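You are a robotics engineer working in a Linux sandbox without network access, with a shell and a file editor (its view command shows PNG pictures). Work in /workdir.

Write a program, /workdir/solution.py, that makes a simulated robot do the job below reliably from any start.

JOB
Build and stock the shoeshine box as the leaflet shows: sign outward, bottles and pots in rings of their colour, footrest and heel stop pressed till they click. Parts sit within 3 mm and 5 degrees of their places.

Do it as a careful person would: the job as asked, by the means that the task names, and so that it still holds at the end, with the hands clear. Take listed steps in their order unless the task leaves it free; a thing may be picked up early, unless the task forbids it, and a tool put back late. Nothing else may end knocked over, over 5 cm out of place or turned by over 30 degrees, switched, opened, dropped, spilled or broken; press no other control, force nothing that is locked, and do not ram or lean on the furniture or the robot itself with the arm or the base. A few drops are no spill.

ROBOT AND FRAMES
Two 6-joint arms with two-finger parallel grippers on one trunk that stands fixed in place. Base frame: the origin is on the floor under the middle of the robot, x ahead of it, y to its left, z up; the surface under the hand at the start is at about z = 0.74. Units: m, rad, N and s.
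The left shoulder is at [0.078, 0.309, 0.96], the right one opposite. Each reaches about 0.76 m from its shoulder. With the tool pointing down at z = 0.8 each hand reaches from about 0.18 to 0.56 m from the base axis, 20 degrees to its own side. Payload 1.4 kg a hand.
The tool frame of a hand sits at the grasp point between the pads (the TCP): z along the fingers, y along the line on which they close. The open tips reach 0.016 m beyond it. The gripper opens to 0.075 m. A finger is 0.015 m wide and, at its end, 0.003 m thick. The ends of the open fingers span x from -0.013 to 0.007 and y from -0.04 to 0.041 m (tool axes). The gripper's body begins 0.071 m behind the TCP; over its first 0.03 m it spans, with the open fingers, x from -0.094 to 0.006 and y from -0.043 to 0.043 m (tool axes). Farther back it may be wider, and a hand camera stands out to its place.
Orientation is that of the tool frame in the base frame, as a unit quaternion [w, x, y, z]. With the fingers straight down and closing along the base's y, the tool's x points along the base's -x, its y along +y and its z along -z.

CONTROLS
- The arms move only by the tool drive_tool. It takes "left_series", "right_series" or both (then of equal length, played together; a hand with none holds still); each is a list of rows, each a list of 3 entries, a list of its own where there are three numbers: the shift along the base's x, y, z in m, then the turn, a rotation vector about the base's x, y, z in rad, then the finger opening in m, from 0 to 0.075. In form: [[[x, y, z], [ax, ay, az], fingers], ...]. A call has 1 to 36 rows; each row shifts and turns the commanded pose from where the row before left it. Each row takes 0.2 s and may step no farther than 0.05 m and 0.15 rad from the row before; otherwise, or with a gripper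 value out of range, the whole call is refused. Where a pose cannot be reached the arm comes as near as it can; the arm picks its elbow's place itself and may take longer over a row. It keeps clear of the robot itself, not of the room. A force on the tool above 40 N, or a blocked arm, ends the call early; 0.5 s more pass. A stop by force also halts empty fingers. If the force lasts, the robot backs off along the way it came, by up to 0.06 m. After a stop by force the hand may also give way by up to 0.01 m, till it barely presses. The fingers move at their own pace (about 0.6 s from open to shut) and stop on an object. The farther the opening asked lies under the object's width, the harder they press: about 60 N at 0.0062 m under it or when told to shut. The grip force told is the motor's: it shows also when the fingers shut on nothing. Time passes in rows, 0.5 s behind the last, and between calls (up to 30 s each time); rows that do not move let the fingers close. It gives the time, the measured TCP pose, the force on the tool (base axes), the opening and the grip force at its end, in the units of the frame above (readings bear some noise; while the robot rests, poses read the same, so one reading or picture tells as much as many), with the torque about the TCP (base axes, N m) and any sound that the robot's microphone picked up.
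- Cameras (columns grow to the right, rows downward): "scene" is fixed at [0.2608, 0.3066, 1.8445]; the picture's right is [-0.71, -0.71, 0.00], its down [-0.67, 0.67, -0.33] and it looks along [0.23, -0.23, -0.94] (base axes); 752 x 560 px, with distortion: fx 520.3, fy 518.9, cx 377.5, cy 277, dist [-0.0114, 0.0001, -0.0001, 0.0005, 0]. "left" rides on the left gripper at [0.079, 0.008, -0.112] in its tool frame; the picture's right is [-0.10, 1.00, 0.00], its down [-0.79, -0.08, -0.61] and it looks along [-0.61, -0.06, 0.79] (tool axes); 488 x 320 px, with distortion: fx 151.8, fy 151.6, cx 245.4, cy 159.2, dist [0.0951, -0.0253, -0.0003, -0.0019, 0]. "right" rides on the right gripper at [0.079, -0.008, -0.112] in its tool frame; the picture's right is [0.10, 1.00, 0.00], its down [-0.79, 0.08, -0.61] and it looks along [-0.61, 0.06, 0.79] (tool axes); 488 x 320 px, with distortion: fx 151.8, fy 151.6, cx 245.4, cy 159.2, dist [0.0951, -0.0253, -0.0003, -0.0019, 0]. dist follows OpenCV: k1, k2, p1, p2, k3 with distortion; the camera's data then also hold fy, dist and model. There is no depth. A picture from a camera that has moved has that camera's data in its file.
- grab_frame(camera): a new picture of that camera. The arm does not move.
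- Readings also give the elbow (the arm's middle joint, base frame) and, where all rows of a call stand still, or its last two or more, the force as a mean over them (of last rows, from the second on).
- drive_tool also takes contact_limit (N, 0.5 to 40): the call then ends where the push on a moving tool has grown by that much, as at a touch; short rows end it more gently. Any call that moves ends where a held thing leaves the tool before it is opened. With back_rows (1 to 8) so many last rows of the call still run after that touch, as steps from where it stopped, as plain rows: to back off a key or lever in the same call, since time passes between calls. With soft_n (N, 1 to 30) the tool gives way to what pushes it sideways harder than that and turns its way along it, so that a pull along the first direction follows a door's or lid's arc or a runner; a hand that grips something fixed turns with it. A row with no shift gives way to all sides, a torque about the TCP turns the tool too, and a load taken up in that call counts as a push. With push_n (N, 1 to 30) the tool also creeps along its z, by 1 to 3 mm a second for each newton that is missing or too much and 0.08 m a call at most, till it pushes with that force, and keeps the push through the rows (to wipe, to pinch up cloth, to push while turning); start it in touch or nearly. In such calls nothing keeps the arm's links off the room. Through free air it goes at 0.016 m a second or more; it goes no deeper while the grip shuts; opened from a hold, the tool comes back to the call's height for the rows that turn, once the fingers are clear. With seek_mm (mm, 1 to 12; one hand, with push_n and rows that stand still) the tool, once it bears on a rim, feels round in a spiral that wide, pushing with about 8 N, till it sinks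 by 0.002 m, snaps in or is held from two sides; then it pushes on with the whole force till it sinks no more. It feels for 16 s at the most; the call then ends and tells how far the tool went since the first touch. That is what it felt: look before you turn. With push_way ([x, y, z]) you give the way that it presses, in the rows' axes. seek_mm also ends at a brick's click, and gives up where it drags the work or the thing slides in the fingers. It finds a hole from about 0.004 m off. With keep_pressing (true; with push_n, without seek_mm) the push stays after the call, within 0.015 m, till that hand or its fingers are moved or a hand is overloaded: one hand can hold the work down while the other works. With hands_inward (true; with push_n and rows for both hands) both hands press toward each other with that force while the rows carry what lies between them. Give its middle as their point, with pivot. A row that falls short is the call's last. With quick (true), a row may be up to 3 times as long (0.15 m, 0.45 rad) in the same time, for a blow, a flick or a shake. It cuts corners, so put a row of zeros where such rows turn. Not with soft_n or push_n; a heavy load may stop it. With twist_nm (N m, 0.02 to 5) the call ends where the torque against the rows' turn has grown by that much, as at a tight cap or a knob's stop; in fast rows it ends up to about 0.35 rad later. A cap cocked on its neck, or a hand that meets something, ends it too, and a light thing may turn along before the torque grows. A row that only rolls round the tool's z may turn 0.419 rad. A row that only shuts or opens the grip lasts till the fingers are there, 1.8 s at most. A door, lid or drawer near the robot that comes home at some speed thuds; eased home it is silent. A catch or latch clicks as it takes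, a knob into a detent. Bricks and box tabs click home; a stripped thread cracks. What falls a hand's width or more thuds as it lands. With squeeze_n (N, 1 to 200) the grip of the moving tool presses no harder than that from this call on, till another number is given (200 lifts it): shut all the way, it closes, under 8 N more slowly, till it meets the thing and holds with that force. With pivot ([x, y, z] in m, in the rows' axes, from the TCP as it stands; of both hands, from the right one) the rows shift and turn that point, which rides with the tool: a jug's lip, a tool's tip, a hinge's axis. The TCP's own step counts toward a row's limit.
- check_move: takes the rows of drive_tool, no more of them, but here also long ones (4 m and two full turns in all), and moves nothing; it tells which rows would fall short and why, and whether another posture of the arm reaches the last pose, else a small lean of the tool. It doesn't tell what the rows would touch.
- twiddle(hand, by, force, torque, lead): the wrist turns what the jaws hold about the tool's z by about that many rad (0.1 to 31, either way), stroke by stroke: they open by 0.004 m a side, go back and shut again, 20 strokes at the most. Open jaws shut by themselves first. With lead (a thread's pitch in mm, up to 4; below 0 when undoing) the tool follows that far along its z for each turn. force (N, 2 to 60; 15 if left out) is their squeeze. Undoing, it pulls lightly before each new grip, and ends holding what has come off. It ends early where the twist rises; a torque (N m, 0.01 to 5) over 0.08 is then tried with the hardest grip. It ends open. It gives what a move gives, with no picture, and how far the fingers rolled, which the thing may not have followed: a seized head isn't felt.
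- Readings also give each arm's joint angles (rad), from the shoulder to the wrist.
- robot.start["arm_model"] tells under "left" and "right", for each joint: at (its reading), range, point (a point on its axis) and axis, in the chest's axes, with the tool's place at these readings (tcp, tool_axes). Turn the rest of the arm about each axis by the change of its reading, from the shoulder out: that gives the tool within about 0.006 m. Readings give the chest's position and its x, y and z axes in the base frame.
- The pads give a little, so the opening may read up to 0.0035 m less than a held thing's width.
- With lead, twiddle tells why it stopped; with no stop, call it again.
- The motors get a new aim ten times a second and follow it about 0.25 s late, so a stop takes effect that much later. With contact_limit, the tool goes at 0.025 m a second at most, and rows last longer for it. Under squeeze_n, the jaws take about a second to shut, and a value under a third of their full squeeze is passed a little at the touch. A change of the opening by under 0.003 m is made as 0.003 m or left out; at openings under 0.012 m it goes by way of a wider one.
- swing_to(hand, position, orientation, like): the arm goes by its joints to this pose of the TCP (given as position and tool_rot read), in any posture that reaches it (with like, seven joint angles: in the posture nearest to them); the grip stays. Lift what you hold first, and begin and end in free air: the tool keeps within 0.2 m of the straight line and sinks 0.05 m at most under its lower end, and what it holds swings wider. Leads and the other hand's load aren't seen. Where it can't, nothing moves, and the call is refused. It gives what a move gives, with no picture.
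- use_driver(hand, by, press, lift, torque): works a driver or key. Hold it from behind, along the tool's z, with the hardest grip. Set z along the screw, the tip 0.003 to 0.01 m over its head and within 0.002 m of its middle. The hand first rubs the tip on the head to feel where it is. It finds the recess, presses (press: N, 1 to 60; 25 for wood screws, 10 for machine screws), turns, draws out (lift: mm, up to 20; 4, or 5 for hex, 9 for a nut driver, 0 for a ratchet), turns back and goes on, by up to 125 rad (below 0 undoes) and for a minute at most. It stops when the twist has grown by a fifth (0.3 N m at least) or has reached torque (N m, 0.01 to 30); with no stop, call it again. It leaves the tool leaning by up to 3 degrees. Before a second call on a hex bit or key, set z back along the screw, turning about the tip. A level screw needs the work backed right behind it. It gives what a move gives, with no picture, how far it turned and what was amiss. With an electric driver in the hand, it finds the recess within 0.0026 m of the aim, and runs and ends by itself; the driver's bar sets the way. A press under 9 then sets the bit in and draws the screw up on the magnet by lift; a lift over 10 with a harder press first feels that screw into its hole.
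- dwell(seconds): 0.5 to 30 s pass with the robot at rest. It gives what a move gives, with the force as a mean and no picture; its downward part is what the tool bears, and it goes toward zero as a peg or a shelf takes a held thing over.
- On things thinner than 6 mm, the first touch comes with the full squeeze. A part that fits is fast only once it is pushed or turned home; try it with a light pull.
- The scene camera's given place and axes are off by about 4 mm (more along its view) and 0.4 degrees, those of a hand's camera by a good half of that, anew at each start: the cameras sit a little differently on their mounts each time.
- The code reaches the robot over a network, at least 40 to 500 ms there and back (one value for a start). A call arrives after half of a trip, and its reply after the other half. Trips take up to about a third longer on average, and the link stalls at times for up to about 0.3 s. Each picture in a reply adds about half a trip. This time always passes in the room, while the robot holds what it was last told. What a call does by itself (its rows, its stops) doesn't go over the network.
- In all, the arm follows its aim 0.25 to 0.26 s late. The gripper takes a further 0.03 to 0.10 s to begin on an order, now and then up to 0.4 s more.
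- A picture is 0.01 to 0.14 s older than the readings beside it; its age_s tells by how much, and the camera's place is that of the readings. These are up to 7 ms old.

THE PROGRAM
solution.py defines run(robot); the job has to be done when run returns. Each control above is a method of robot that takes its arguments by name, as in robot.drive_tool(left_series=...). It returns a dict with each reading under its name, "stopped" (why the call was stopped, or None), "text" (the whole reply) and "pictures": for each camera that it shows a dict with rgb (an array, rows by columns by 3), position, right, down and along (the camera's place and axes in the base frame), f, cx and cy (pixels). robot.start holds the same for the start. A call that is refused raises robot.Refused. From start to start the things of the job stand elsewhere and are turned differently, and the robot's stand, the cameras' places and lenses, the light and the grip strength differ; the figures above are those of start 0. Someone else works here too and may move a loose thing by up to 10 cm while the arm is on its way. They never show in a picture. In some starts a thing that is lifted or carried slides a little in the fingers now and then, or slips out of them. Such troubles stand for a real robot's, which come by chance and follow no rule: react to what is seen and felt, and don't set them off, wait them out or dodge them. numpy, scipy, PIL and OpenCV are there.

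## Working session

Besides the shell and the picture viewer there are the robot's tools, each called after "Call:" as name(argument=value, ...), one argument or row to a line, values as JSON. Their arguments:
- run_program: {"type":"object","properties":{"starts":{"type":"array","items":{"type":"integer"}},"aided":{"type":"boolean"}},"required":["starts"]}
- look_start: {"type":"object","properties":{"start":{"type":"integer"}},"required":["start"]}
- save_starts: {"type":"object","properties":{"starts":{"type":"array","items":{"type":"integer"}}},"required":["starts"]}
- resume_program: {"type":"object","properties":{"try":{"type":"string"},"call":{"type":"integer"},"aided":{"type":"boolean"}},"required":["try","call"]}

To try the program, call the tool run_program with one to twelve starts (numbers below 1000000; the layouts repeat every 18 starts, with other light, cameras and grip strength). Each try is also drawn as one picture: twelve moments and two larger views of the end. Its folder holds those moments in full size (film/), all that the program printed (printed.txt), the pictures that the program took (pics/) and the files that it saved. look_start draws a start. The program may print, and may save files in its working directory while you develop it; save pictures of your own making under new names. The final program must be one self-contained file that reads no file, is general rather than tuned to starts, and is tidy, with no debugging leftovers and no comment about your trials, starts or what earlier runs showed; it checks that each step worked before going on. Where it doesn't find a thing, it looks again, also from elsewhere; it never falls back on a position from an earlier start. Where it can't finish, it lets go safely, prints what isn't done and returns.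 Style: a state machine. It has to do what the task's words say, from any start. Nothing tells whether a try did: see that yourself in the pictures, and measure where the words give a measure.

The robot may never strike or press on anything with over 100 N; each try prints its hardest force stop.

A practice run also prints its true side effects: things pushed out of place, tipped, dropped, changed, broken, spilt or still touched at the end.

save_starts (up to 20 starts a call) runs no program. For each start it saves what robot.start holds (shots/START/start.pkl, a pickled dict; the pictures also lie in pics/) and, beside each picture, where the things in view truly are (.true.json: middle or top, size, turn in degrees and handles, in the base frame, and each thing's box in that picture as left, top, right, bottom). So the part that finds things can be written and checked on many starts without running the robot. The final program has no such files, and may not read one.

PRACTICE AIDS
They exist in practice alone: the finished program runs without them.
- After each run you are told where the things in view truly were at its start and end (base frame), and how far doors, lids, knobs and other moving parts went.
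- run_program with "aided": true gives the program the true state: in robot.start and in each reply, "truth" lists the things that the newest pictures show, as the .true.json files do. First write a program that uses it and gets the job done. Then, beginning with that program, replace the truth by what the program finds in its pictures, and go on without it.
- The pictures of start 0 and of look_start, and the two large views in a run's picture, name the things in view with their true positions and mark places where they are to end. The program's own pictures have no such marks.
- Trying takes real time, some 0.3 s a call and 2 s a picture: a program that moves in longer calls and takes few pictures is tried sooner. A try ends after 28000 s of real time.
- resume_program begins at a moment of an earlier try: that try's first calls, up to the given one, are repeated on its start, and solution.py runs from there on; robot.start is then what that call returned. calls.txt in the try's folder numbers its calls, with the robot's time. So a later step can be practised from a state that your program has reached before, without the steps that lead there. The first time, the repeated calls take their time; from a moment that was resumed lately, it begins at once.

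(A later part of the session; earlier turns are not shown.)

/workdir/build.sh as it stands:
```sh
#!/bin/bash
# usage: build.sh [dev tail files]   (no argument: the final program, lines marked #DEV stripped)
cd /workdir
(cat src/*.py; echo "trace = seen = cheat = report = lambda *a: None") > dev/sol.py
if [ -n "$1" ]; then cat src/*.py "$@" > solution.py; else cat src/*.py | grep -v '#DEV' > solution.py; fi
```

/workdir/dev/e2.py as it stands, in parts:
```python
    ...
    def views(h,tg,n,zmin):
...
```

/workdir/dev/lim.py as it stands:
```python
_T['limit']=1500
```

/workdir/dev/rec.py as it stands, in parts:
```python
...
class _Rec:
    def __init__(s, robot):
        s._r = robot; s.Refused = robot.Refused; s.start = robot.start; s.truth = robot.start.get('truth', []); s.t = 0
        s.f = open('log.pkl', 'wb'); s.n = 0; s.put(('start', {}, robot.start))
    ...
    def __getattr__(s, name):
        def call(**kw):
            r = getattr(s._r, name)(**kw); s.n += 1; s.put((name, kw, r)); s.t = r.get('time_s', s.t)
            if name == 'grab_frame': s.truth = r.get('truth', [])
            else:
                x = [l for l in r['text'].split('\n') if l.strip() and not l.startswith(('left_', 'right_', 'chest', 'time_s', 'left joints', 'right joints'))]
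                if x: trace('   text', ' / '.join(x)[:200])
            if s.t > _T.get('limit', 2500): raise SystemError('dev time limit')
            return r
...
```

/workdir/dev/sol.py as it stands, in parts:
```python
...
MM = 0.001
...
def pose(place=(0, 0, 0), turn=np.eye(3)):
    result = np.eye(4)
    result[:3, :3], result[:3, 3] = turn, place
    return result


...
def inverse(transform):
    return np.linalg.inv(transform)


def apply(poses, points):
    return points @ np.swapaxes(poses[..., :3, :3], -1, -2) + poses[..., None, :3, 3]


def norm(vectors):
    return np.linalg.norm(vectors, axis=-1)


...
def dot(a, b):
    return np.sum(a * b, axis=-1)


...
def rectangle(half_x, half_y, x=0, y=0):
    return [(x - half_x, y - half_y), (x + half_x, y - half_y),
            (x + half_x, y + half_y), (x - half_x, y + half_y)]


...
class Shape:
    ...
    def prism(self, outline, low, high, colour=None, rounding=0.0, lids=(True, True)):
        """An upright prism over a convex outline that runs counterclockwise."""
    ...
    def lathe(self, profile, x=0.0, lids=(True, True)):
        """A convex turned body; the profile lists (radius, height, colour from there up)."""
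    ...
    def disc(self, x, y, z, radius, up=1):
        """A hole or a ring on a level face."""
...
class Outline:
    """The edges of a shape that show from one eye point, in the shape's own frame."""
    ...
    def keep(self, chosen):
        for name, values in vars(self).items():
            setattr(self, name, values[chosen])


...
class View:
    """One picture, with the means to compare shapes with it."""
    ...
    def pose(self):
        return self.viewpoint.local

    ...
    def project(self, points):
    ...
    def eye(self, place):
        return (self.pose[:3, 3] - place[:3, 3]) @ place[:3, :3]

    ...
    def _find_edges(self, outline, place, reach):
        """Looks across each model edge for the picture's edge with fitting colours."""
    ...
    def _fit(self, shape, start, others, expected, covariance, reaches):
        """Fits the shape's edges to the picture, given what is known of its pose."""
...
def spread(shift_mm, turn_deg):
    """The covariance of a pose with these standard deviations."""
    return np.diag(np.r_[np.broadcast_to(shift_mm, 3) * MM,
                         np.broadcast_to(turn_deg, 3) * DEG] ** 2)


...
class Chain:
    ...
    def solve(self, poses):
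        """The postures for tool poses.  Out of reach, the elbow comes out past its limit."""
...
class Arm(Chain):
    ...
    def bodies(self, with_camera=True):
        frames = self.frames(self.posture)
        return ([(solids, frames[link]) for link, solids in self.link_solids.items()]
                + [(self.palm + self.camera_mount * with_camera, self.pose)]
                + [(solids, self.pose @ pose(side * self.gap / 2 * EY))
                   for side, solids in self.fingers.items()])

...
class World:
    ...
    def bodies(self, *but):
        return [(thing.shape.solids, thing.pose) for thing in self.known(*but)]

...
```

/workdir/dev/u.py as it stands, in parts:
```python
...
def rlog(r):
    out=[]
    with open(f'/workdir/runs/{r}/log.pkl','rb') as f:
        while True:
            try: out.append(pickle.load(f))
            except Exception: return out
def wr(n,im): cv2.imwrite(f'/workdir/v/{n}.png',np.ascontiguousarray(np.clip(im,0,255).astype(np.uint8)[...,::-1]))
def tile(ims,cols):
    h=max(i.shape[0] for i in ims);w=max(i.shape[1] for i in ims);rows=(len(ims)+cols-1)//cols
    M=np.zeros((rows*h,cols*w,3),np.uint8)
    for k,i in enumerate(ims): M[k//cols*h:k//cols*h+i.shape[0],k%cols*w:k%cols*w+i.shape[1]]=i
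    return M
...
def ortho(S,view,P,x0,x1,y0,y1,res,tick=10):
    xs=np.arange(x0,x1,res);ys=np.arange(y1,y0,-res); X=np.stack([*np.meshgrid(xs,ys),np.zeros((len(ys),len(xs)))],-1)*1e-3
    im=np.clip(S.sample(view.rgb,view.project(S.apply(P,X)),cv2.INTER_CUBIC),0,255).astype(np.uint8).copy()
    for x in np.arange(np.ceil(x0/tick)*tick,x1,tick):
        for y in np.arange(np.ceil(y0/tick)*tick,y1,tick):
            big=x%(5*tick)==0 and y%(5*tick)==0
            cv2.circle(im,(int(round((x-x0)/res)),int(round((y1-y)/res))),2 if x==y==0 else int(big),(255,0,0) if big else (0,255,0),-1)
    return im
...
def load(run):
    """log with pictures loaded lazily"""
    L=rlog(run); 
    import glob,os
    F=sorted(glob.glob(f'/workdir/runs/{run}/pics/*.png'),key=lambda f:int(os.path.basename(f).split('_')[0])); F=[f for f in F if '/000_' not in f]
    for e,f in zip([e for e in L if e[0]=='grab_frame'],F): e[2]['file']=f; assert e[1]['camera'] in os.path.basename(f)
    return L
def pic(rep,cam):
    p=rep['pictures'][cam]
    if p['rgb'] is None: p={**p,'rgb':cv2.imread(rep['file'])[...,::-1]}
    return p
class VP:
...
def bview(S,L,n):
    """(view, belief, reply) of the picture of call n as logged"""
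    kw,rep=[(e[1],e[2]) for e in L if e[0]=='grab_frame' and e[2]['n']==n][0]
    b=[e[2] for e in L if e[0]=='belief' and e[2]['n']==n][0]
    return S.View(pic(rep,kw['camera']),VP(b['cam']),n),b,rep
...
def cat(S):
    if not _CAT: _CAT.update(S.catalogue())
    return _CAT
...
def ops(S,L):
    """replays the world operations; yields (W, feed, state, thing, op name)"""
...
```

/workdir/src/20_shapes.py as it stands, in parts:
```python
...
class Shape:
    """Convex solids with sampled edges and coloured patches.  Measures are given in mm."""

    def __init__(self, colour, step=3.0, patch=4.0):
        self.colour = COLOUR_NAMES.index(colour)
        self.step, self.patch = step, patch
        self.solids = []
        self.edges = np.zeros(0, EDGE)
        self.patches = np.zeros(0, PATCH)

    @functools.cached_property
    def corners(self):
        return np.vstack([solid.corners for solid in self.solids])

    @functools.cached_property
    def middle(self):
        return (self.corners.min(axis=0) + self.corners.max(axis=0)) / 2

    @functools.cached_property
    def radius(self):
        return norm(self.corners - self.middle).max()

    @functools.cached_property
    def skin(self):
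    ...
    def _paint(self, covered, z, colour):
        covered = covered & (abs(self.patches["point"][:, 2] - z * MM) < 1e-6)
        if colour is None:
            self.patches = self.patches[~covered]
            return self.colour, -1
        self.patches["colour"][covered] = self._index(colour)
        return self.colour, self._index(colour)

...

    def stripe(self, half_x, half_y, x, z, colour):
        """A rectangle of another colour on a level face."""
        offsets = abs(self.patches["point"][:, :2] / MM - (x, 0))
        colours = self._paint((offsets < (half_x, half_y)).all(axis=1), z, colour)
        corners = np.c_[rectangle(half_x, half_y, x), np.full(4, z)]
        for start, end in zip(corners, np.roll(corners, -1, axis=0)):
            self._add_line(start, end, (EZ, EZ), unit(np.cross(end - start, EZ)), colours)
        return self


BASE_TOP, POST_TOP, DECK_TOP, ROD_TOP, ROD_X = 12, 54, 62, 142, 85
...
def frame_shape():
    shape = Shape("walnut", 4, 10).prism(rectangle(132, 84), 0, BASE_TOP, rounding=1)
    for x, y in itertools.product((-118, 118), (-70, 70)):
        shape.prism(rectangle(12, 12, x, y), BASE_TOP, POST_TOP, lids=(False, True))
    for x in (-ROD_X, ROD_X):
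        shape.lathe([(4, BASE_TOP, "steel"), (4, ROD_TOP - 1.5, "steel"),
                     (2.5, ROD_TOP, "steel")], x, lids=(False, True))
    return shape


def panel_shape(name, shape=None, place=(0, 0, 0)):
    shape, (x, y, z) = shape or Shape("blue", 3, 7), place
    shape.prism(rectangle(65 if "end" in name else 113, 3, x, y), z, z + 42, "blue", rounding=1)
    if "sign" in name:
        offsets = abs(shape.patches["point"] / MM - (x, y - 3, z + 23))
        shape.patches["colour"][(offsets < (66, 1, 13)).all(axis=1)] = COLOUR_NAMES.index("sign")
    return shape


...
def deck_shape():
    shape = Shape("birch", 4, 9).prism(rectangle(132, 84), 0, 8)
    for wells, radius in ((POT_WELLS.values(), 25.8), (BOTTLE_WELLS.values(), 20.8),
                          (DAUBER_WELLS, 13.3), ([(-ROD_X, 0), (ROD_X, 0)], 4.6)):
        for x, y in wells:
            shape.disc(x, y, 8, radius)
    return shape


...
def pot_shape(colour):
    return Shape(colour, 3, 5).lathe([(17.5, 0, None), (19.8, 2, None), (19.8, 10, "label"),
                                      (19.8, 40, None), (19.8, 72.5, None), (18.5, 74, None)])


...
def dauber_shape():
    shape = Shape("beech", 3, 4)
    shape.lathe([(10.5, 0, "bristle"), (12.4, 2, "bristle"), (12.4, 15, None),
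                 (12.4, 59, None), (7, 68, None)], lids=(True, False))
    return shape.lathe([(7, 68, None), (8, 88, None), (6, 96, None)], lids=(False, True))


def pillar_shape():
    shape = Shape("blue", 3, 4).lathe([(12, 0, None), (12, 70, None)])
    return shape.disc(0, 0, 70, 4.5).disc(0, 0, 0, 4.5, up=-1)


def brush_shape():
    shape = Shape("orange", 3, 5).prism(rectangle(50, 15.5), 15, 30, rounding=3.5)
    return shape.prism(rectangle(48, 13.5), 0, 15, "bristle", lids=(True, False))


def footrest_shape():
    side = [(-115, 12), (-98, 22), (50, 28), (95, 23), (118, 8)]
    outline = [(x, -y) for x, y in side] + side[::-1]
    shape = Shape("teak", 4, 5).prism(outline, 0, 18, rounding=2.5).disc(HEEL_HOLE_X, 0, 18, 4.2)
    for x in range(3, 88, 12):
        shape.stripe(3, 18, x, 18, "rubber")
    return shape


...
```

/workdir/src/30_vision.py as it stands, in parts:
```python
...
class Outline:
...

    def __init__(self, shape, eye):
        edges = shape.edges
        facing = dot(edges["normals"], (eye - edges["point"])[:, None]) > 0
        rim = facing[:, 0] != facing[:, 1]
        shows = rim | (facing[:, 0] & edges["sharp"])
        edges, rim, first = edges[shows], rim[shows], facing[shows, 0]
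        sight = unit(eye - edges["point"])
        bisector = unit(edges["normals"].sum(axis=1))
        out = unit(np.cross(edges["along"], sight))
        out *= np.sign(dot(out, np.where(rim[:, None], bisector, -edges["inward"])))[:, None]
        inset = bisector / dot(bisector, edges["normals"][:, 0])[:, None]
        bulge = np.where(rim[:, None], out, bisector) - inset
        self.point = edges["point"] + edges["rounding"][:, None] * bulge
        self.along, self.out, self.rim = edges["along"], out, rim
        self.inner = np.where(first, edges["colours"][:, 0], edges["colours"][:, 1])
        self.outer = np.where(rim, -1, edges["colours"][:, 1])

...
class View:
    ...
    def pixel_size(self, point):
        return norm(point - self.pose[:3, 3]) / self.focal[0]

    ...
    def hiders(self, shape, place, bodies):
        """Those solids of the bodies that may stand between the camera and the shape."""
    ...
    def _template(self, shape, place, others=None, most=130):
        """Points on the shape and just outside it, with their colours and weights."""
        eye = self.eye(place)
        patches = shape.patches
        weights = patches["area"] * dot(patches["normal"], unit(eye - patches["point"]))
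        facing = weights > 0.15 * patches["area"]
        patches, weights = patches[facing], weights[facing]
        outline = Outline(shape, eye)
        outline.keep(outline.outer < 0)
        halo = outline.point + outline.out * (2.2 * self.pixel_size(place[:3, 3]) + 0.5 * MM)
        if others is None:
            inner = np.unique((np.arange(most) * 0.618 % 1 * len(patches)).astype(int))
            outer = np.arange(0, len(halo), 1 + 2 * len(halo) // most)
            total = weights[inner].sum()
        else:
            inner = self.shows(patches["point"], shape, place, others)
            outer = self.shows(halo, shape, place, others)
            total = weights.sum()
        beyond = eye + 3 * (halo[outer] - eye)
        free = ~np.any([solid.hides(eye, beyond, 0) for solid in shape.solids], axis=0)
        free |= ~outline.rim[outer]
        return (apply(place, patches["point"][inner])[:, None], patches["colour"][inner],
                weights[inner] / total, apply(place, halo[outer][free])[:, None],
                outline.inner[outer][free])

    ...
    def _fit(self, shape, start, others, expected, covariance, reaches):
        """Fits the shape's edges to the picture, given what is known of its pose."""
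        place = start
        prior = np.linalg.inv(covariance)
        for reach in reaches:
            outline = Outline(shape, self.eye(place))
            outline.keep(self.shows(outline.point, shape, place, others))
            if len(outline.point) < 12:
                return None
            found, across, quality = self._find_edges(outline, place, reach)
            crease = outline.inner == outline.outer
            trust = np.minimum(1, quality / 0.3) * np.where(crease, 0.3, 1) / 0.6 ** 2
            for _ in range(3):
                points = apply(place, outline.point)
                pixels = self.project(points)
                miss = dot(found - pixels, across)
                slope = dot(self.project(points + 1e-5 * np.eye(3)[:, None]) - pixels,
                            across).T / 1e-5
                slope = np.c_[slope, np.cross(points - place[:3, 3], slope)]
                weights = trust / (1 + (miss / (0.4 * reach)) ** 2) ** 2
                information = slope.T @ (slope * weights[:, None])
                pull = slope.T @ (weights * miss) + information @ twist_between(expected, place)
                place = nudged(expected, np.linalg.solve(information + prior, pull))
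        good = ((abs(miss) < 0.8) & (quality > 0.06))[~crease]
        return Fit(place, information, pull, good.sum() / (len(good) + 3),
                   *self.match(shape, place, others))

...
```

```bash
cd /workdir && sed -i "s/'left joints', 'right joints'/'left joints', 'right joints', 'stops so far'/" dev/rec.py; grep -h "text stop" runs/017_start1/trace.txt | head -1; python3 - <<'E'
import sys; sys.path.insert(0,'dev')
from u import *
for r in('017_start1','017_start3','017_start9'):
  for e in rlog(r):
    if e[0]=='drive_tool' and (e[2]['stopped'] or 'heard' in e[2]['text']): print(r,e[2]['stopped'],{k:v for k,v in e[2].items() if k not in('text','stopped','truth') and not k.startswith(('left','right','chest'))})
E
awk '$1>=54 && $1<=125' runs/017_start0/trace.txt | grep -v '==' | cut -c1-170;  awk '$1>=185 && $1<=213' runs/017_start9/trace.txt | grep -v '==' | cut -c1-170
```

```text
341 513s    text stopped in row 7 (right hand): the held thing left the tool; the commanded pose is now the measured one
017_start1 stopped in row 7 (right hand): the held thing left the tool; the commanded pose is now the measured one {'time_s': 512.8, 'stopped in row 7 (right hand)': 'the held thing left the tool; the commanded pose is now the measured one', 'pictures': {}}
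017_start3 stopped in row 10 (left hand): the arm was blocked (hand on something outside); the commanded pose is now the measured one {'time_s': 369.3, 'stops so far': 1, 'stopped in row 10 (left hand)': 'the arm was blocked (hand on something outside); the commanded pose is now the measured one', 'pictures': {}}
017_start9 None {'time_s': 923.0, 'heard': 'snap', 'pictures': {}}
54 122s check [-0.09 -1.47 0.09] [-0.41 -0.36 0.30] sd[0.5 0.9 1.6] fit 0.75 err[0.22 0.93 -0.09] tilt 0
54 122s hop left True 2.85 [43.0 -0.0 34.8] 20.00
60 138s grasp off [2.3 3.1 2.0] [0.37 -0.38 0.14]
62 141s grasp off [-2.3 2.4 -3.6] [0.32 0.54 0.06]
64 144s grasp off [2.6 1.0 3.2] [-0.19 -0.47 0.02]
66 148s gap 5.10 6.00
67 148s carry cost [0.48]
70 161s    view left sign panel 0.94/0.34/0.78
70 161s watch right long panel [0.7 0.4 0.4 -1.8 0.1 0.0] 1.85
72 167s align off [0.9 -9.6 -6.6] [-2.6 -0.6 -1.4] sd[0.45 0.57 0.50] fit 0.95 err[-0.21 0.59 -0.34] tilt 2
74 170s    view left long panel moved 0.88/0.74/0.59
75 170s    view right long panel moved 0.86/0.83/0.77
75 170s align off [0.7 1.8 1.2] [0.1 2.8 -0.2] sd[1.16 1.21 0.92] fit 0.86 err[-0.3 -1.7 0.8] tilt 1
77 176s    view left long panel moved 0.89/0.75/0.58
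78 176s    view right long panel moved 0.87/0.82/0.82
78 176s align off [-0.2 3.1 -2.5] [0.3 1.8 0.4] sd[1.14 1.15 0.89] fit 0.87 err[-2.0 -2.9 1.6] tilt 2
81 181s align off [0.7 -1.7 1.5] [-0.17 -0.07 0.25] sd[0.86 0.84 0.68] fit 0.95 err[-2.3 -2.3 0.7] tilt 4
83 185s    view left long panel moved 0.89/0.76/0.58
84 185s    view right long panel moved 0.93/0.86/0.78
84 185s align off [0.5 -2.1 1.3] [0.18 -1.08 0.02] sd[1.11 1.02 0.88] fit 0.93 err[-0.64 0.16 0.86] tilt 4
86 189s    view left long panel moved 0.88/0.75/0.59
87 189s    view right long panel moved 0.91/0.86/0.78
89 193s    view left long panel moved 0.89/0.76/0.57
90 193s    view right long panel moved 0.95/0.86/0.72
90 193s entered -0.89 sd[1.12 1.03 0.90] fit 0.95 err[-1.6 -1.0 0.9] tilt 4
92 197s    view left long panel moved 0.87/0.76/0.59, brush moved 0.86/0.57/0.16
93 197s    view right long panel moved 0.92/0.86/0.79
93 197s align off [0.4 -2.2 -5.3] [0.07 -0.85 -0.17] sd[1.05 0.98 0.82] fit 0.92 err[-0.66 0.28 0.45] tilt 3
95 201s    view left long panel moved 0.90/0.74/0.59
96 201s    view right long panel moved 0.91/0.85/0.78
96 201s align off [0.18 -0.33 0.56] [0.37 0.51 -0.05] sd[1.12 1.07 0.88] fit 0.91 err[-1.9 -1.5 0.5] tilt 3
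98 205s    view left long panel moved 0.90/0.75/0.57
99 205s    view right long panel moved 0.91/0.85/0.76
99 205s entered -1.19 sd[1.2 2.1 1.0] fit 0.91 err[-1.18 -0.70 1.17] tilt 3
101 209s    view left long panel moved 0.88/0.75/0.59
102 209s    view right long panel moved 0.88/0.84/0.84
102 209s align off [-1.8 -0.4 -7.0] [0.48 1.42 0.31] sd[1.09 1.11 0.83] fit 0.88 err[-2.1 -0.9 1.1] tilt 2
104 213s    view left long panel moved 0.82/0.74/0.59
105 213s    view right long panel moved 0.89/0.85/0.79
105 213s align off [0.2 0.5 -1.8] [0.58 0.15 -0.17] sd[1.10 1.05 0.86] fit 0.89 err[-1.7 -0.8 0.9] tilt 3
107 217s    view left long panel moved 0.91/0.75/0.59
108 217s    view right long panel moved 0.88/0.85/0.78
108 217s align off [0.1 -0.1 -1.7] [0.45 0.60 0.08] sd[1.1 1.7 0.9] fit 0.88 err[-1.7 -1.2 0.8] tilt 3
110 221s    view left long panel moved 0.90/0.75/0.57
111 221s    view right long panel moved 0.92/0.84/0.76
111 221s entered -1.29 sd[1.12 1.13 0.90] fit 0.92 err[-1.9 -1.9 1.3] tilt 3
113 225s    view left long panel moved 0.87/0.75/0.59
114 225s    view right long panel moved 0.89/0.86/0.79
114 225s align off [-1.5 -0.0 -4.9] [0.44 0.45 -0.17] sd[1.2 2.4 0.9] fit 0.89 err[-0.84 0.86 0.04] tilt 2
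116 229s    view left long panel moved 0.82/0.74/0.60
117 229s    view right long panel moved 0.93/0.86/0.77
117 229s align off [-0.43 -0.79 -0.92] [0.25 -0.46 -0.27] sd[1.09 1.00 0.86] fit 0.93 err[-0.6 1.6 0.0] tilt 3
119 232s    view left long panel moved 0.83/0.75/0.59
120 232s    view right long panel moved 0.91/0.85/0.76
120 232s align off [0.34 0.38 -0.69] [-0.21 0.09 0.18] sd[1.11 1.00 0.87] fit 0.91 err[-0.54 1.22 0.80] tilt 2
122 236s    view left long panel moved 0.84/0.75/0.59
123 236s    view right long panel moved 0.90/0.86/0.76
123 236s align off [0.23 0.39 -0.76] [-0.19 0.05 0.19] sd[1.11 1.00 0.87] fit 0.90 err[-0.41 1.22 0.88] tilt 2
125 240s    view left long panel moved 0.90/0.76/0.57
185 314s check [0.11 0.77 0.11] [0.18 -0.05 0.03] sd[0.49 0.62 0.69] fit 0.96 err[0.89 -0.77 -0.11] tilt 0
185 314s hop right True 0.21 [-0.9 -0.5 69.8] 20.00
188 318s    view right end panel 1 0.69/0.18/0.51
190 321s    view right end panel 1 0.85/0.20/0.61
190 321s grasp off [-1.4 1.4 -2.5] [-0.22 0.38 0.02]
192 323s    view right end panel 1 0.82/0.19/0.60
192 323s grasp off [-0.6 -0.0 -2.5] [-0.27 0.31 -0.40]
194 325s    view right end panel 1 0.85/0.21/0.59
194 325s grasp off [-0.08 0.24 -0.47] [-0.19 0.04 -0.65]
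195 326s gap 39.20 40.00
196 326s    view right end panel 1 0.76/0.19/0.67
196 326s carry cost [0.01]
199 339s align off [5.5 4.3 -2.8] [1.6 -0.6 -0.1] sd[0.58 0.65 0.72] fit 0.81 err[-0.80 0.92 0.88] tilt 2
201 342s align off [0.49 0.53 0.62] [1.25 0.46 -1.07] sd[0.51 0.58 0.64] fit 0.74 err[-0.53 0.50 0.46] tilt 1
203 346s align off [0.3 -2.3 -0.6] [-0.1 0.0 -7.6] sd[0.45 0.57 0.61] fit 0.75 err[-0.00 0.50 0.66] tilt 0
205 350s align off [-0.73 0.53 -0.53] [0.48 -0.24 0.56] sd[0.46 0.52 0.60] fit 0.74 err[-0.85 0.03 0.63] tilt 0
207 352s align off [0.09 -0.11 -0.67] [0.28 -0.56 1.49] sd[0.43 0.48 0.56] fit 0.74 err[-0.47 0.55 0.76] tilt 0
209 355s entered 12.43 sd[0.42 0.47 0.54] fit 0.78 err[-0.91 0.25 0.64] tilt 2
210 358s seat height 1.05
211 358s    view right red pot 0.80/0.29/0.60
211 358s seated 0.50 sd[0.44 0.50 0.54] fit 0.80 err[-1.36 0.87 0.58] tilt 1
```

```bash
cd /workdir/dev && export OMP_NUM_THREADS=1 OPENBLAS_NUM_THREADS=1 && cat > v1.py <<'E'
from u import *; import sol as S
run,name=sys.argv[1],sys.argv[2]; k=int(sys.argv[3]); L=load(run); C=cat(S); ims=[]
for n in map(int,sys.argv[4:]):
    v,b,rep=bview(S,L,n); sh=C[name].shape
    prev=[e[2] for e in L if e[0]=='belief' and e[2]['n']==n+1]
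    im=cv2.resize(v.rgb.astype(np.uint8),None,fx=k,fy=k,interpolation=cv2.INTER_CUBIC); im=(255*(im/255)**.7).astype(np.uint8)
    for P,c in ((b['fits'][name][0],(255,255,0)),)+tuple((p['things'][name],(255,0,0)) for p in prev):
        o=S.Outline(sh,v.eye(P))
        for u in v.project(S.apply(P,o.point)): cv2.circle(im,tuple(np.rint((u+.5)*k-.5).astype(int)),1,c,-1)
    px=v.project(S.apply(P,sh.corners)); lo=np.clip(px.min(0)-14,0,v.size); hi=np.clip(px.max(0)+14,0,v.size); x0,y0,x1,y1=(np.r_[lo,hi]*k).astype(int)
    ims.append(im[y0:y1,x0:x1][::-1,::-1])
M=tile(ims,len(ims)); wr('ov',M); print(M.shape)
E
python3 v1.py 017_start0 "long panel" 5 95 119 140
```

```text
(953, 972, 3)
```

View /workdir/v/ov.png

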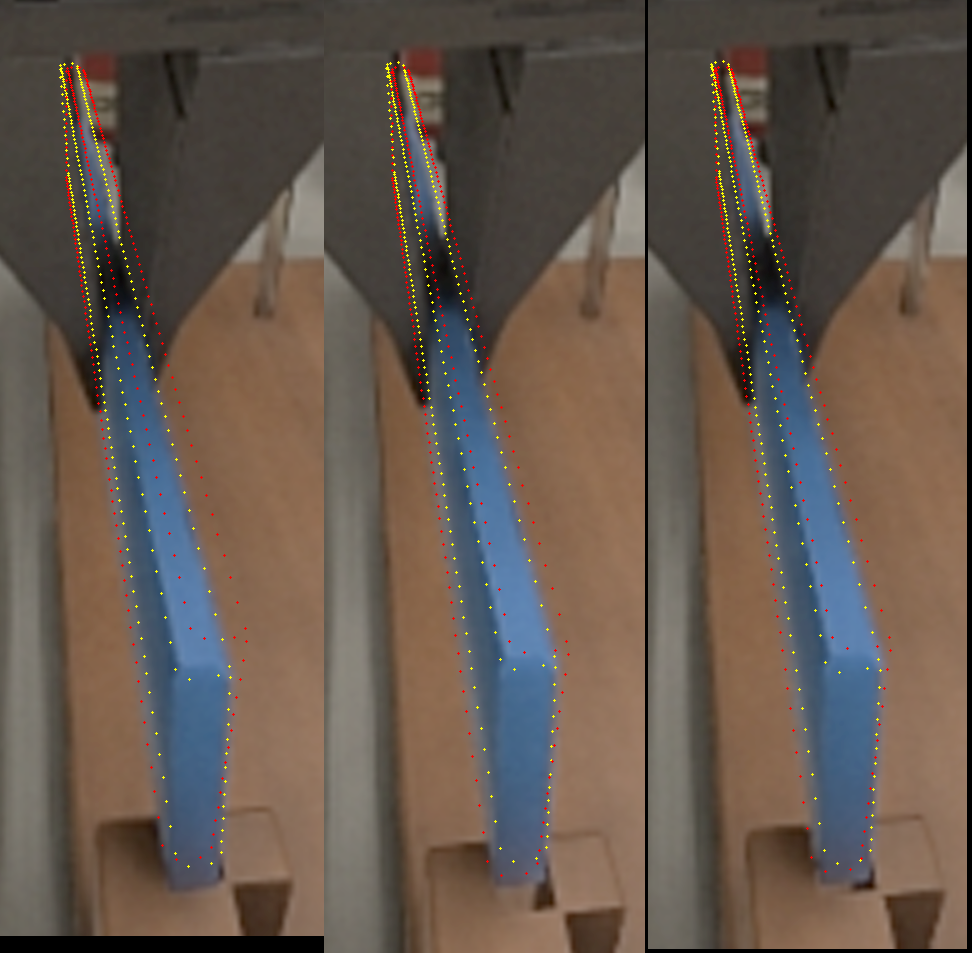

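```bash
cd /workdir/dev && export OMP_NUM_THREADS=1 OPENBLAS_NUM_THREADS=1 && cat > v2.py <<'E'
from u import *; import sol as S
C=cat(S); ims=[]
for run in('017_start0','017_start9','017_start3'):
    L=load(run); c=[]
    for e in L:
        if e[0]=='belief' and 'frame' in e[2]['fits'] and e[2]['side'] and e[2]['n']<150:
            b=e[2]; F=b['fits']['frame'][0]; eye=(S.inverse(F)@b['cam'])[:3,3]*1e3
            for sx in(-1,1):
                for sy in(-1,1): c.append((np.hypot(eye[0]-118*sx,eye[1]-70*sy)*1.0+eye[2],b['n'],sx,sy))
    used=set()
    for d,n,sx,sy in sorted(c):
        if (sx,sy) in used: continue
        used.add((sx,sy)); v,b,rep=bview(S,L,n); P=b['fits']['frame'][0]@S.pose((.118*sx,.07*sy,.054))@np.diag([sx,sy,1,1])
        im=ortho(S,v,P,-18,18,-18,18,.1,4); im=(255*(im/255)**.7).astype(np.uint8); ims.append(im)
wr('ov',tile(ims[:8],4))
E
python3 v2.py
```

```text
(no output)
```

View /workdir/v/ov.png

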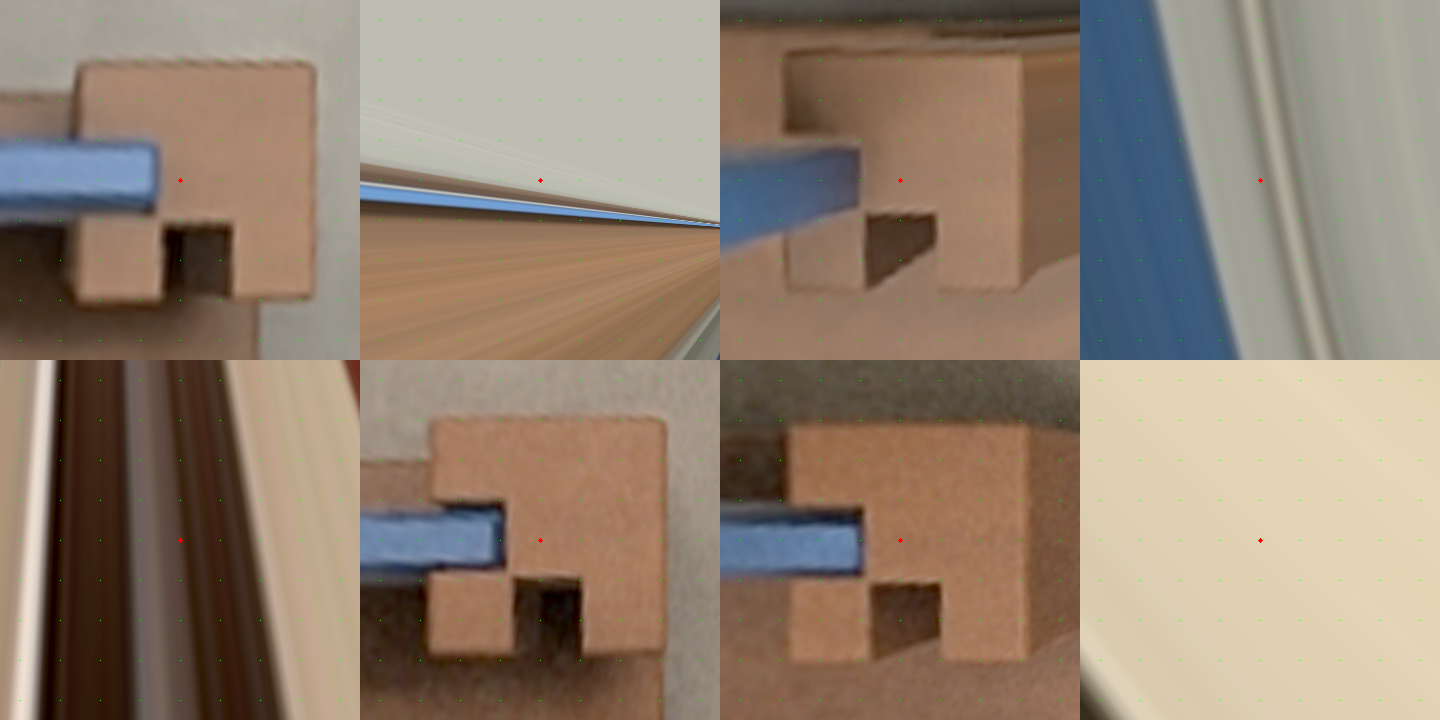

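```bash
cd /workdir && python3 - <<'E'
s=open('src/30_vision.py').read()
s=s.replace('''    def __init__(self, shape, eye):
        edges = shape.edges
        facing = dot(edges["normals"], (eye - edges["point"])[:, None]) > 0
        rim = facing[:, 0] != facing[:, 1]
        shows = rim | (facing[:, 0] & edges["sharp"])
        edges, rim, first = edges[shows], rim[shows], facing[shows, 0]
''','''    def __init__(self, shape, eye, focal=np.inf):
        edges = shape.edges
        facing = edges["normals"] @ eye > shape.face_offsets
        rim = facing[:, 0] != facing[:, 1]
        shows = np.flatnonzero(rim | (facing[:, 0] & edges["sharp"]))
        sight = eye - edges["point"][shows]
        spacing = shape.step * MM * norm(np.cross(edges["along"][shows], sight)) / dot(sight, sight)
        shows = shows[np.arange(len(shows)) * 0.618 % 1 < spacing * focal / 1.3]
        edges, rim, first = edges[shows], rim[shows], facing[shows, 0]
''').replace("outline = Outline(shape, eye)\n","outline = Outline(shape, eye, self.focal[0])\n").replace("Outline(shape, self.eye(place))","Outline(shape, self.eye(place), self.focal[0])")
open('src/30_vision.py','w').write(s)
s=open('src/20_shapes.py').read()
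s=s.replace('''    @functools.cached_property
    def skin(self):''','''    @functools.cached_property
    def face_offsets(self):
        return dot(self.edges["normals"], self.edges["point"][:, None])

    @functools.cached_property
    def skin(self):''')
s=s.replace('''    def stripe(self, half_x, half_y, x, z, colour):
        """A rectangle of another colour on a level face."""
        offsets = abs(self.patches["point"][:, :2] / MM - (x, 0))
        colours = self._paint((offsets < (half_x, half_y)).all(axis=1), z, colour)
        corners = np.c_[rectangle(half_x, half_y, x), np.full(4, z)]
''','''    def stripe(self, half_x, half_y, x, y, z, colour=None):
        """A rectangular hole or patch of another colour on a level face."""
        offsets = abs(self.patches["point"][:, :2] / MM - (x, y))
        colours = self._paint((offsets < (half_x, half_y)).all(axis=1), z, colour)
        corners = np.c_[rectangle(half_x, half_y, x, y), np.full(4, z)]
''').replace('shape.stripe(3, 18, x, 18, "rubber")','shape.stripe(3, 18, x, 0, 18, "rubber")')
s=s.replace('''lids=(False, True))
    for x in (-ROD_X''','''lids=(False, True))
        shape.stripe(3.8, 3.6, x - 8.2 * np.sign(x), y, POST_TOP)
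        shape.stripe(3.6, 3.8, x, y - 8.2 * np.sign(y), POST_TOP)
    for x in (-ROD_X''')
s=s.replace('Shape("walnut", 4, 10)','Shape("walnut", 2, 10)').replace('Shape("blue", 3, 7)','Shape("blue", 1.2, 7)').replace('"blue", rounding=1)','"blue")')
s=s.replace('Shape(colour, 3, 5)','Shape(colour, 2, 5)').replace('Shape("beech", 3, 4)','Shape("beech", 2, 4)').replace('Shape("blue", 3, 4)','Shape("blue", 2, 4)').replace('Shape("orange", 3, 5)','Shape("orange", 2, 5)').replace('Shape("birch", 4, 9)','Shape("birch", 3, 9)').replace('Shape("teak", 4, 5)','Shape("teak", 2.5, 5)')
open('src/20_shapes.py','w').write(s)
E
./build.sh dev/rec.py dev/lim.py; cd dev; cat > collect.py <<'E'
# collects close-up sightings per thing for dimension fits
from u import *; import sol as S, collections, copy
D=collections.defaultdict(list)
for run in sys.argv[1:]:
    L=load(run); last=None
    for W,r,st,th,op in ops(S,L):
        if not W.views or W.views[-1] is last: continue
        v=last=W.views[-1]
        for t,f in v.fits.items():
            if f and f.good and f.shown>.35 and v.pixel_size(t.middle)<.0021+t.shape.radius/150:
                eye=v.eye(f.pose)
                if any(x[0]==run and S.norm(x[1]-eye)<.03 for x in D[t.name]): continue
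                D[t.name].append((run,eye,r.n,v.pose,f.pose,v.hiders(t.shape,f.pose,v.robot_bodies+W.bodies(t)),[x.astype(np.float16) for x in v.features]))
import pickle
for k,x in D.items():
    x=sorted(x,key=lambda e:S.norm(e[1]))[:60]; x=x[::1+len(x)//30]; print(k,len(x)); pickle.dump(x,open(f'/tmp/c_{k}.pkl','wb'))
E
export OMP_NUM_THREADS=1 OPENBLAS_NUM_THREADS=1; time python3 collect.py 017_start9 017_start1 017_start3 | tr '\n' ';'
```

```text
frame 26;sign panel 29;footrest 20;rack 21;long panel 15;end panel 2 25;deck 20;red pot 19;pillar 1 20;end panel 1 16;white bottle 17;pillar 2 20;block 20;black pot 19;brown bottle 20;dauber 1 16;brown pot 18;black bottle 15;dauber 2 20;heel stop 3;brush 14;
real	3m38.810s
user	3m37.279s
sys	0m1.435s
```

```bash
cd /workdir/dev; export OMP_NUM_THREADS=1 OPENBLAS_NUM_THREADS=1; cat > dims.py <<'E'
from u import *; import sol as S, glob, itertools, pickle
from sol import Shape, rectangle, MM
LL={}
def sights(*names):
    out=[]
    for nm in names:
        for run,eye,n,cam,P,oth,feat in pickle.load(open(f'/tmp/c_{nm}.pkl','rb')):
            if run not in LL: LL[run]=[e for e in load(run) if e[0]=='grab_frame']
            kw,rep=[(e[1],e[2]) for e in LL[run] if e[2]['n']==n][0]; v=S.View(pic(rep,kw['camera']),VP(cam),n); v.features=[x.astype(np.float32) for x in feat]; out.append([v,P,oth,nm])
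    return out
def fit(build,p,names,it=3):
    V=sights(*names); keys=list(p); x0=np.array([p[k] for k in keys],float); x=x0+.013
    for _ in range(it):
        H=np.eye(len(x))/1.5**2; g=(x0-x)/1.5**2; R=[]
        SH={nm:[build(nm,**dict(zip(keys,x+d))) for d in np.r_[np.zeros((1,len(x))),1e-4*np.eye(len(x))]] for nm in names}
        for e in V:
            v,P,oth,nm=e; sh=SH[nm][0]; f=v._fit(sh,P,oth,P,S.spread(2,1.5),(3,2,1.5))
            if not f: continue
            P=f.pose; O=[S.Outline(s,v.eye(P),v.focal[0]) for s in SH[nm]]
            if len({len(o.point) for o in O})>1: continue
            k=v.shows(O[0].point,sh,P,oth); [o.keep(k) for o in O]; o=O[0]
            found,across,q=v._find_edges(o,P,2); pts=S.apply(P,o.point); px=v.project(pts); miss=S.dot(found-px,across)
            w=np.minimum(1,q/.3)*np.where(o.inner==o.outer,.3,1)/.6**2/(1+(miss/.8)**2)**2; w*=min(1,150/len(w))
            A=S.dot(v.project(pts+1e-5*np.eye(3)[:,None])-px,across).T/1e-5; A=np.c_[A,np.cross(pts-P[:3,3],A)]
            B=np.array([S.dot(v.project(S.apply(P,oo.point))-px,across)/1e-4 for oo in O[1:]]).T
            M=np.linalg.solve(A.T@(A*w[:,None])+np.linalg.inv(S.spread(2,1.5)),(A*w[:,None]).T); B2=B-A@(M@B); H+=B2.T@(B*w[:,None]); g+=B2.T@(w*miss); R.append((np.sqrt((w*miss**2).sum()/w.sum()),f.support)); v.likeness={}
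        x=x+1.3*np.linalg.solve(H,g); print(names[0],len(R),np.mean(R,0).round(3),end=' | ')
    print('\n  ',', '.join(f'{k} {a:g}->{b:.1f}({s:.1f})' for k,a,b,s in zip(keys,x0,x,np.sqrt(np.diag(np.linalg.inv(H))))))
def frame(nm,rnd,bt,px,py,ph,pt,rr,rt,rx,sw,sd,by):
    s=Shape("walnut",2,10).prism(rectangle(132,by),0,bt,rounding=rnd)
    for a,b in itertools.product((-1,1),(-1,1)):
        x,y=a*px,b*py; s.prism(rectangle(ph,ph,x,y),bt,pt,lids=(False,True)); s.stripe(sd,sw,x-(ph-sd)*a,y,pt); s.stripe(sw,sd,x,y-(ph-sd)*b,pt)
    for x in(-rx,rx): s.lathe([(rr,bt,"steel"),(rr,rt-1.5,"steel"),(rr-1.5,rt,"steel")],x,lids=(False,True))
    return s
def panel(nm,t,h,rnd): return Shape("blue",1.2,7).prism(rectangle(65 if 'end' in nm else 113,t),0,h,rounding=rnd)
def deck(nm,y,h,rnd,rp,rb,rd,rr,yp,yb,cx,cy):
    s=Shape("birch",3,9).prism(rectangle(132,y),8-h,8,rounding=rnd)
    for x in(-62,0,62): s.disc(x,yp,8,rp)
    for x in(-82,-36,10): s.disc(x,yb,8,rb)
    for x in(54,92): s.disc(x,yb,8,rd)
    for x in(-85,85): s.disc(x,0,8,rr)
    return s.stripe(cx,cy,0,0,8)
def pot(nm,r0,r,a,b,c,r1,rl): return Shape(nm.split()[0],2,5).lathe([(r0,0,None),(r,2,None),(r,a,"label"),(r,b,None),(rl,c,None),(r1,74,None)])
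def bottle(nm,r0,r,a,b,c,d,rc,e,r1):
    s=Shape(nm.split()[0],2,5); s.lathe([(r0,0,None),(r,2,None),(r,a,"label"),(r,b,None),(r,c,None),(rc,d,None)],lids=(True,False)); return s.lathe([(rc,d,None),(rc,e,None),(r1,95,None)],lids=(False,True))
def dauber(nm,r0,rb,r,a,b,c,rn,rk,d,r1):
    s=Shape("beech",2,4); s.lathe([(r0,0,"bristle"),(rb,2,"bristle"),(r,a,None),(r,b,None),(rn,c,None)],lids=(True,False)); return s.lathe([(rn,c,None),(rk,d,None),(r1,96,None)],lids=(False,True))
def pillar(nm,r,rh,h): return Shape("blue",2,4).lathe([(r,0,None),(r,h,None)]).disc(0,0,h,rh)
def brush(nm,y,m,h,rnd,bx,by): return Shape("orange",2,5).prism(rectangle(50,y),m,h,rounding=rnd).prism(rectangle(bx,by),0,m,"bristle",lids=(True,False))
def foot(nm,x0,y0,x1,y1,x2,y2,x3,y3,y4,h,rnd,hx,hr,r0,rs,ry):
    side=[(x0,y0),(x1,y1),(x2,y2),(x3,y3),(x0+233,y4)]; s=Shape("teak",2.5,5).prism([(x,-y) for x,y in side]+side[::-1],0,h,rounding=rnd).disc(hx,0,h,hr)
    for i in range(8): s.stripe(3,ry,r0+rs*i,0,h,"rubber")
    return s
if __name__=='__main__':
    T={t['name']:t['size'] for e in rlog('017_start9') for t in e[2].get('truth',[])}; print({k:np.array(v)*1e3 for k,v in T.items()})
    fit(frame,dict(rnd=1,bt=12,px=118,py=70,ph=12,pt=54,rr=4,rt=142,rx=85,sw=3.6,sd=3.8,by=84),['frame'])
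    fit(panel,dict(t=3,h=42,rnd=0),['long panel','end panel 1'])
    fit(deck,dict(y=84,h=8,rnd=0,rp=25.8,rb=20.8,rd=13.3,rr=4.6,yp=44,yb=-46,cx=51.5,cy=16.5),['deck'])
    fit(pot,dict(r0=17.5,r=19.8,a=10,b=40,c=72.5,r1=18.5,rl=19.8),['red pot','black pot','brown pot'])
    fit(bottle,dict(r0=13,r=15,a=17,b=44,c=69,d=77,rc=11.3,e=94,r1=10.3),['black bottle','brown bottle','white bottle'])
    fit(dauber,dict(r0=10.5,rb=12.4,r=12.4,a=15,b=59,c=68,rn=7,rk=8,d=88,r1=6),['dauber 1','dauber 2'])
    fit(pillar,dict(r=12,rh=4.5,h=70),['pillar 1','pillar 2'])
    fit(brush,dict(y=15.5,m=15,h=30,rnd=3.5,bx=48,by=13.5),['brush'])
    fit(foot,dict(x0=-115,y0=12,x1=-98,y1=22,x2=50,y2=28,x3=95,y3=23,y4=8,h=18,rnd=2.5,hx=-40,hr=4.2,r0=3,rs=12,ry=18),['footrest'])
E
time python3 dims.py
```

```text
{'box frame': array([264., 168., 142.]), 'sign panel': array([226.,   6.,  42.]), 'long panel': array([226.,   6.,  42.]), 'end panel': array([130.,   6.,  42.]), 'brown dye bottle': array([30., 30., 95.]), 'black dye bottle': array([30., 30., 95.]), 'white dye bottle': array([30., 30., 95.]), 'round dauber': array([25., 25., 96.]), 'black cream pot': array([40., 40., 74.]), 'red cream pot': array([40., 40., 74.]), 'brown cream pot': array([40., 40., 74.]), 'well deck': array([264., 168.,   8.]), 'buffing brush': array([100.,  31.,  30.]), 'pillar': array([24., 24., 70.])}
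frame 26 [0.31 0.74] | frame 26 [0.3  0.76] | frame 26 [0.29 0.76] | 
   rnd 1->2.5(0.3), bt 12->12.5(0.3), px 118->118.0(0.1), py 70->70.1(0.1), ph 12->11.8(0.0), pt 54->54.1(0.2), rr 4->4.0(0.0), rt 142->141.7(0.3), rx 85->85.0(0.1), sw 3.6->3.5(0.0), sd 3.8->3.8(0.0), by 84->84.1(0.1)
long panel 31 [0.23 0.88] | long panel 31 [0.23 0.89] | long panel 31 [0.23 0.89] | 
   t 3->2.9(0.0), h 42->42.7(0.2), rnd 0->1.2(0.2)
deck 20 [0.27 0.9 ] | deck 20 [0.22 0.9 ] | deck 20 [0.22 0.9 ] | 
   y 84->83.9(0.1), h 8->8.5(0.1), rnd 0->1.7(0.2), rp 25.8->25.6(0.0), rb 20.8->20.6(0.0), rd 13.3->13.3(0.1), rr 4.6->4.5(0.1), yp 44->44.0(0.1), yb -46->-46.1(0.1), cx 51.5->51.4(0.1), cy 16.5->16.4(0.0)
red pot 55 [0.22 0.85] | red pot 56 [0.2  0.87] | red pot 55 [0.2  0.86] | 
   r0 17.5->18.2(0.2), r 19.8->19.8(0.0), a 10->11.2(0.1), b 40->39.8(0.1), c 72.5->72.9(0.1), r1 18.5->18.7(0.1), rl 19.8->19.7(0.0)
black bottle 2 [0.27 0.78] | black bottle 52 [0.26 0.83] | black bottle 52 [0.23 0.84] | 
   r0 13->12.0(0.9), r 15->14.9(0.0), a 17->19.1(0.1), b 44->44.4(0.2), c 69->69.0(0.2), d 77->77.1(0.3), rc 11.3->11.4(0.0), e 94->93.7(0.2), r1 10.3->10.3(0.2)
dauber 1 36 [0.29 0.82] | dauber 1 36 [0.25 0.83] | dauber 1 36 [0.25 0.83] | 
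   r0 10.5->10.6(0.2), rb 12.4->12.2(0.1), r 12.4->12.3(0.0), a 15->15.8(0.1), b 59->57.9(0.2), c 68->67.1(0.2), rn 7->7.0(0.1), rk 8->8.4(0.1), d 88->89.8(0.3), r1 6->6.0(0.1)
pillar 1 40 [0.16 0.93] | pillar 1 40 [0.14 0.93] | pillar 1 40 [0.14 0.93] | 
   r 12->11.8(0.0), rh 4.5->4.4(0.1), h 70->70.2(0.1)
brush 0 nan | brush 1 [0.26 0.78] | brush 14 [0.27 0.87] | 
   y 15.5->15.5(0.1), m 15->14.9(0.2), h 30->29.4(0.2), rnd 3.5->3.0(0.4), bx 48->48.9(0.1), by 13.5->14.3(0.1)
footrest 20 [0.2  0.92] | footrest 20 [0.2  0.93] | footrest 20 [0.19 0.93] | 
   x0 -115->-114.9(0.4), y0 12->11.7(0.3), x1 -98->-99.5(0.6), y1 22->21.8(0.1), x2 50->50.1(0.9), y2 28->27.5(0.1), x3 95->95.6(0.6), y3 23->22.5(0.2), y4 8->7.9(0.3), h 18->18.4(0.2), rnd 2.5->2.0(0.2), hx -40->-39.5(0.4), hr 4.2->4.1(0.1), r0 3->3.3(0.4), rs 12->12.0(0.0), ry 18->18.2(0.1)
numpy/_core/fromnumeric.py:3860: RuntimeWarning: Mean of empty slice.
  return _methods._mean(a, axis=axis, dtype=dtype,
numpy/_core/_methods.py:144: RuntimeWarning: invalid value encountered in scalar divide
  ret = ret.dtype.type(ret / rcount)

real	0m22.504s
user	0m22.157s
sys	0m0.300s
```

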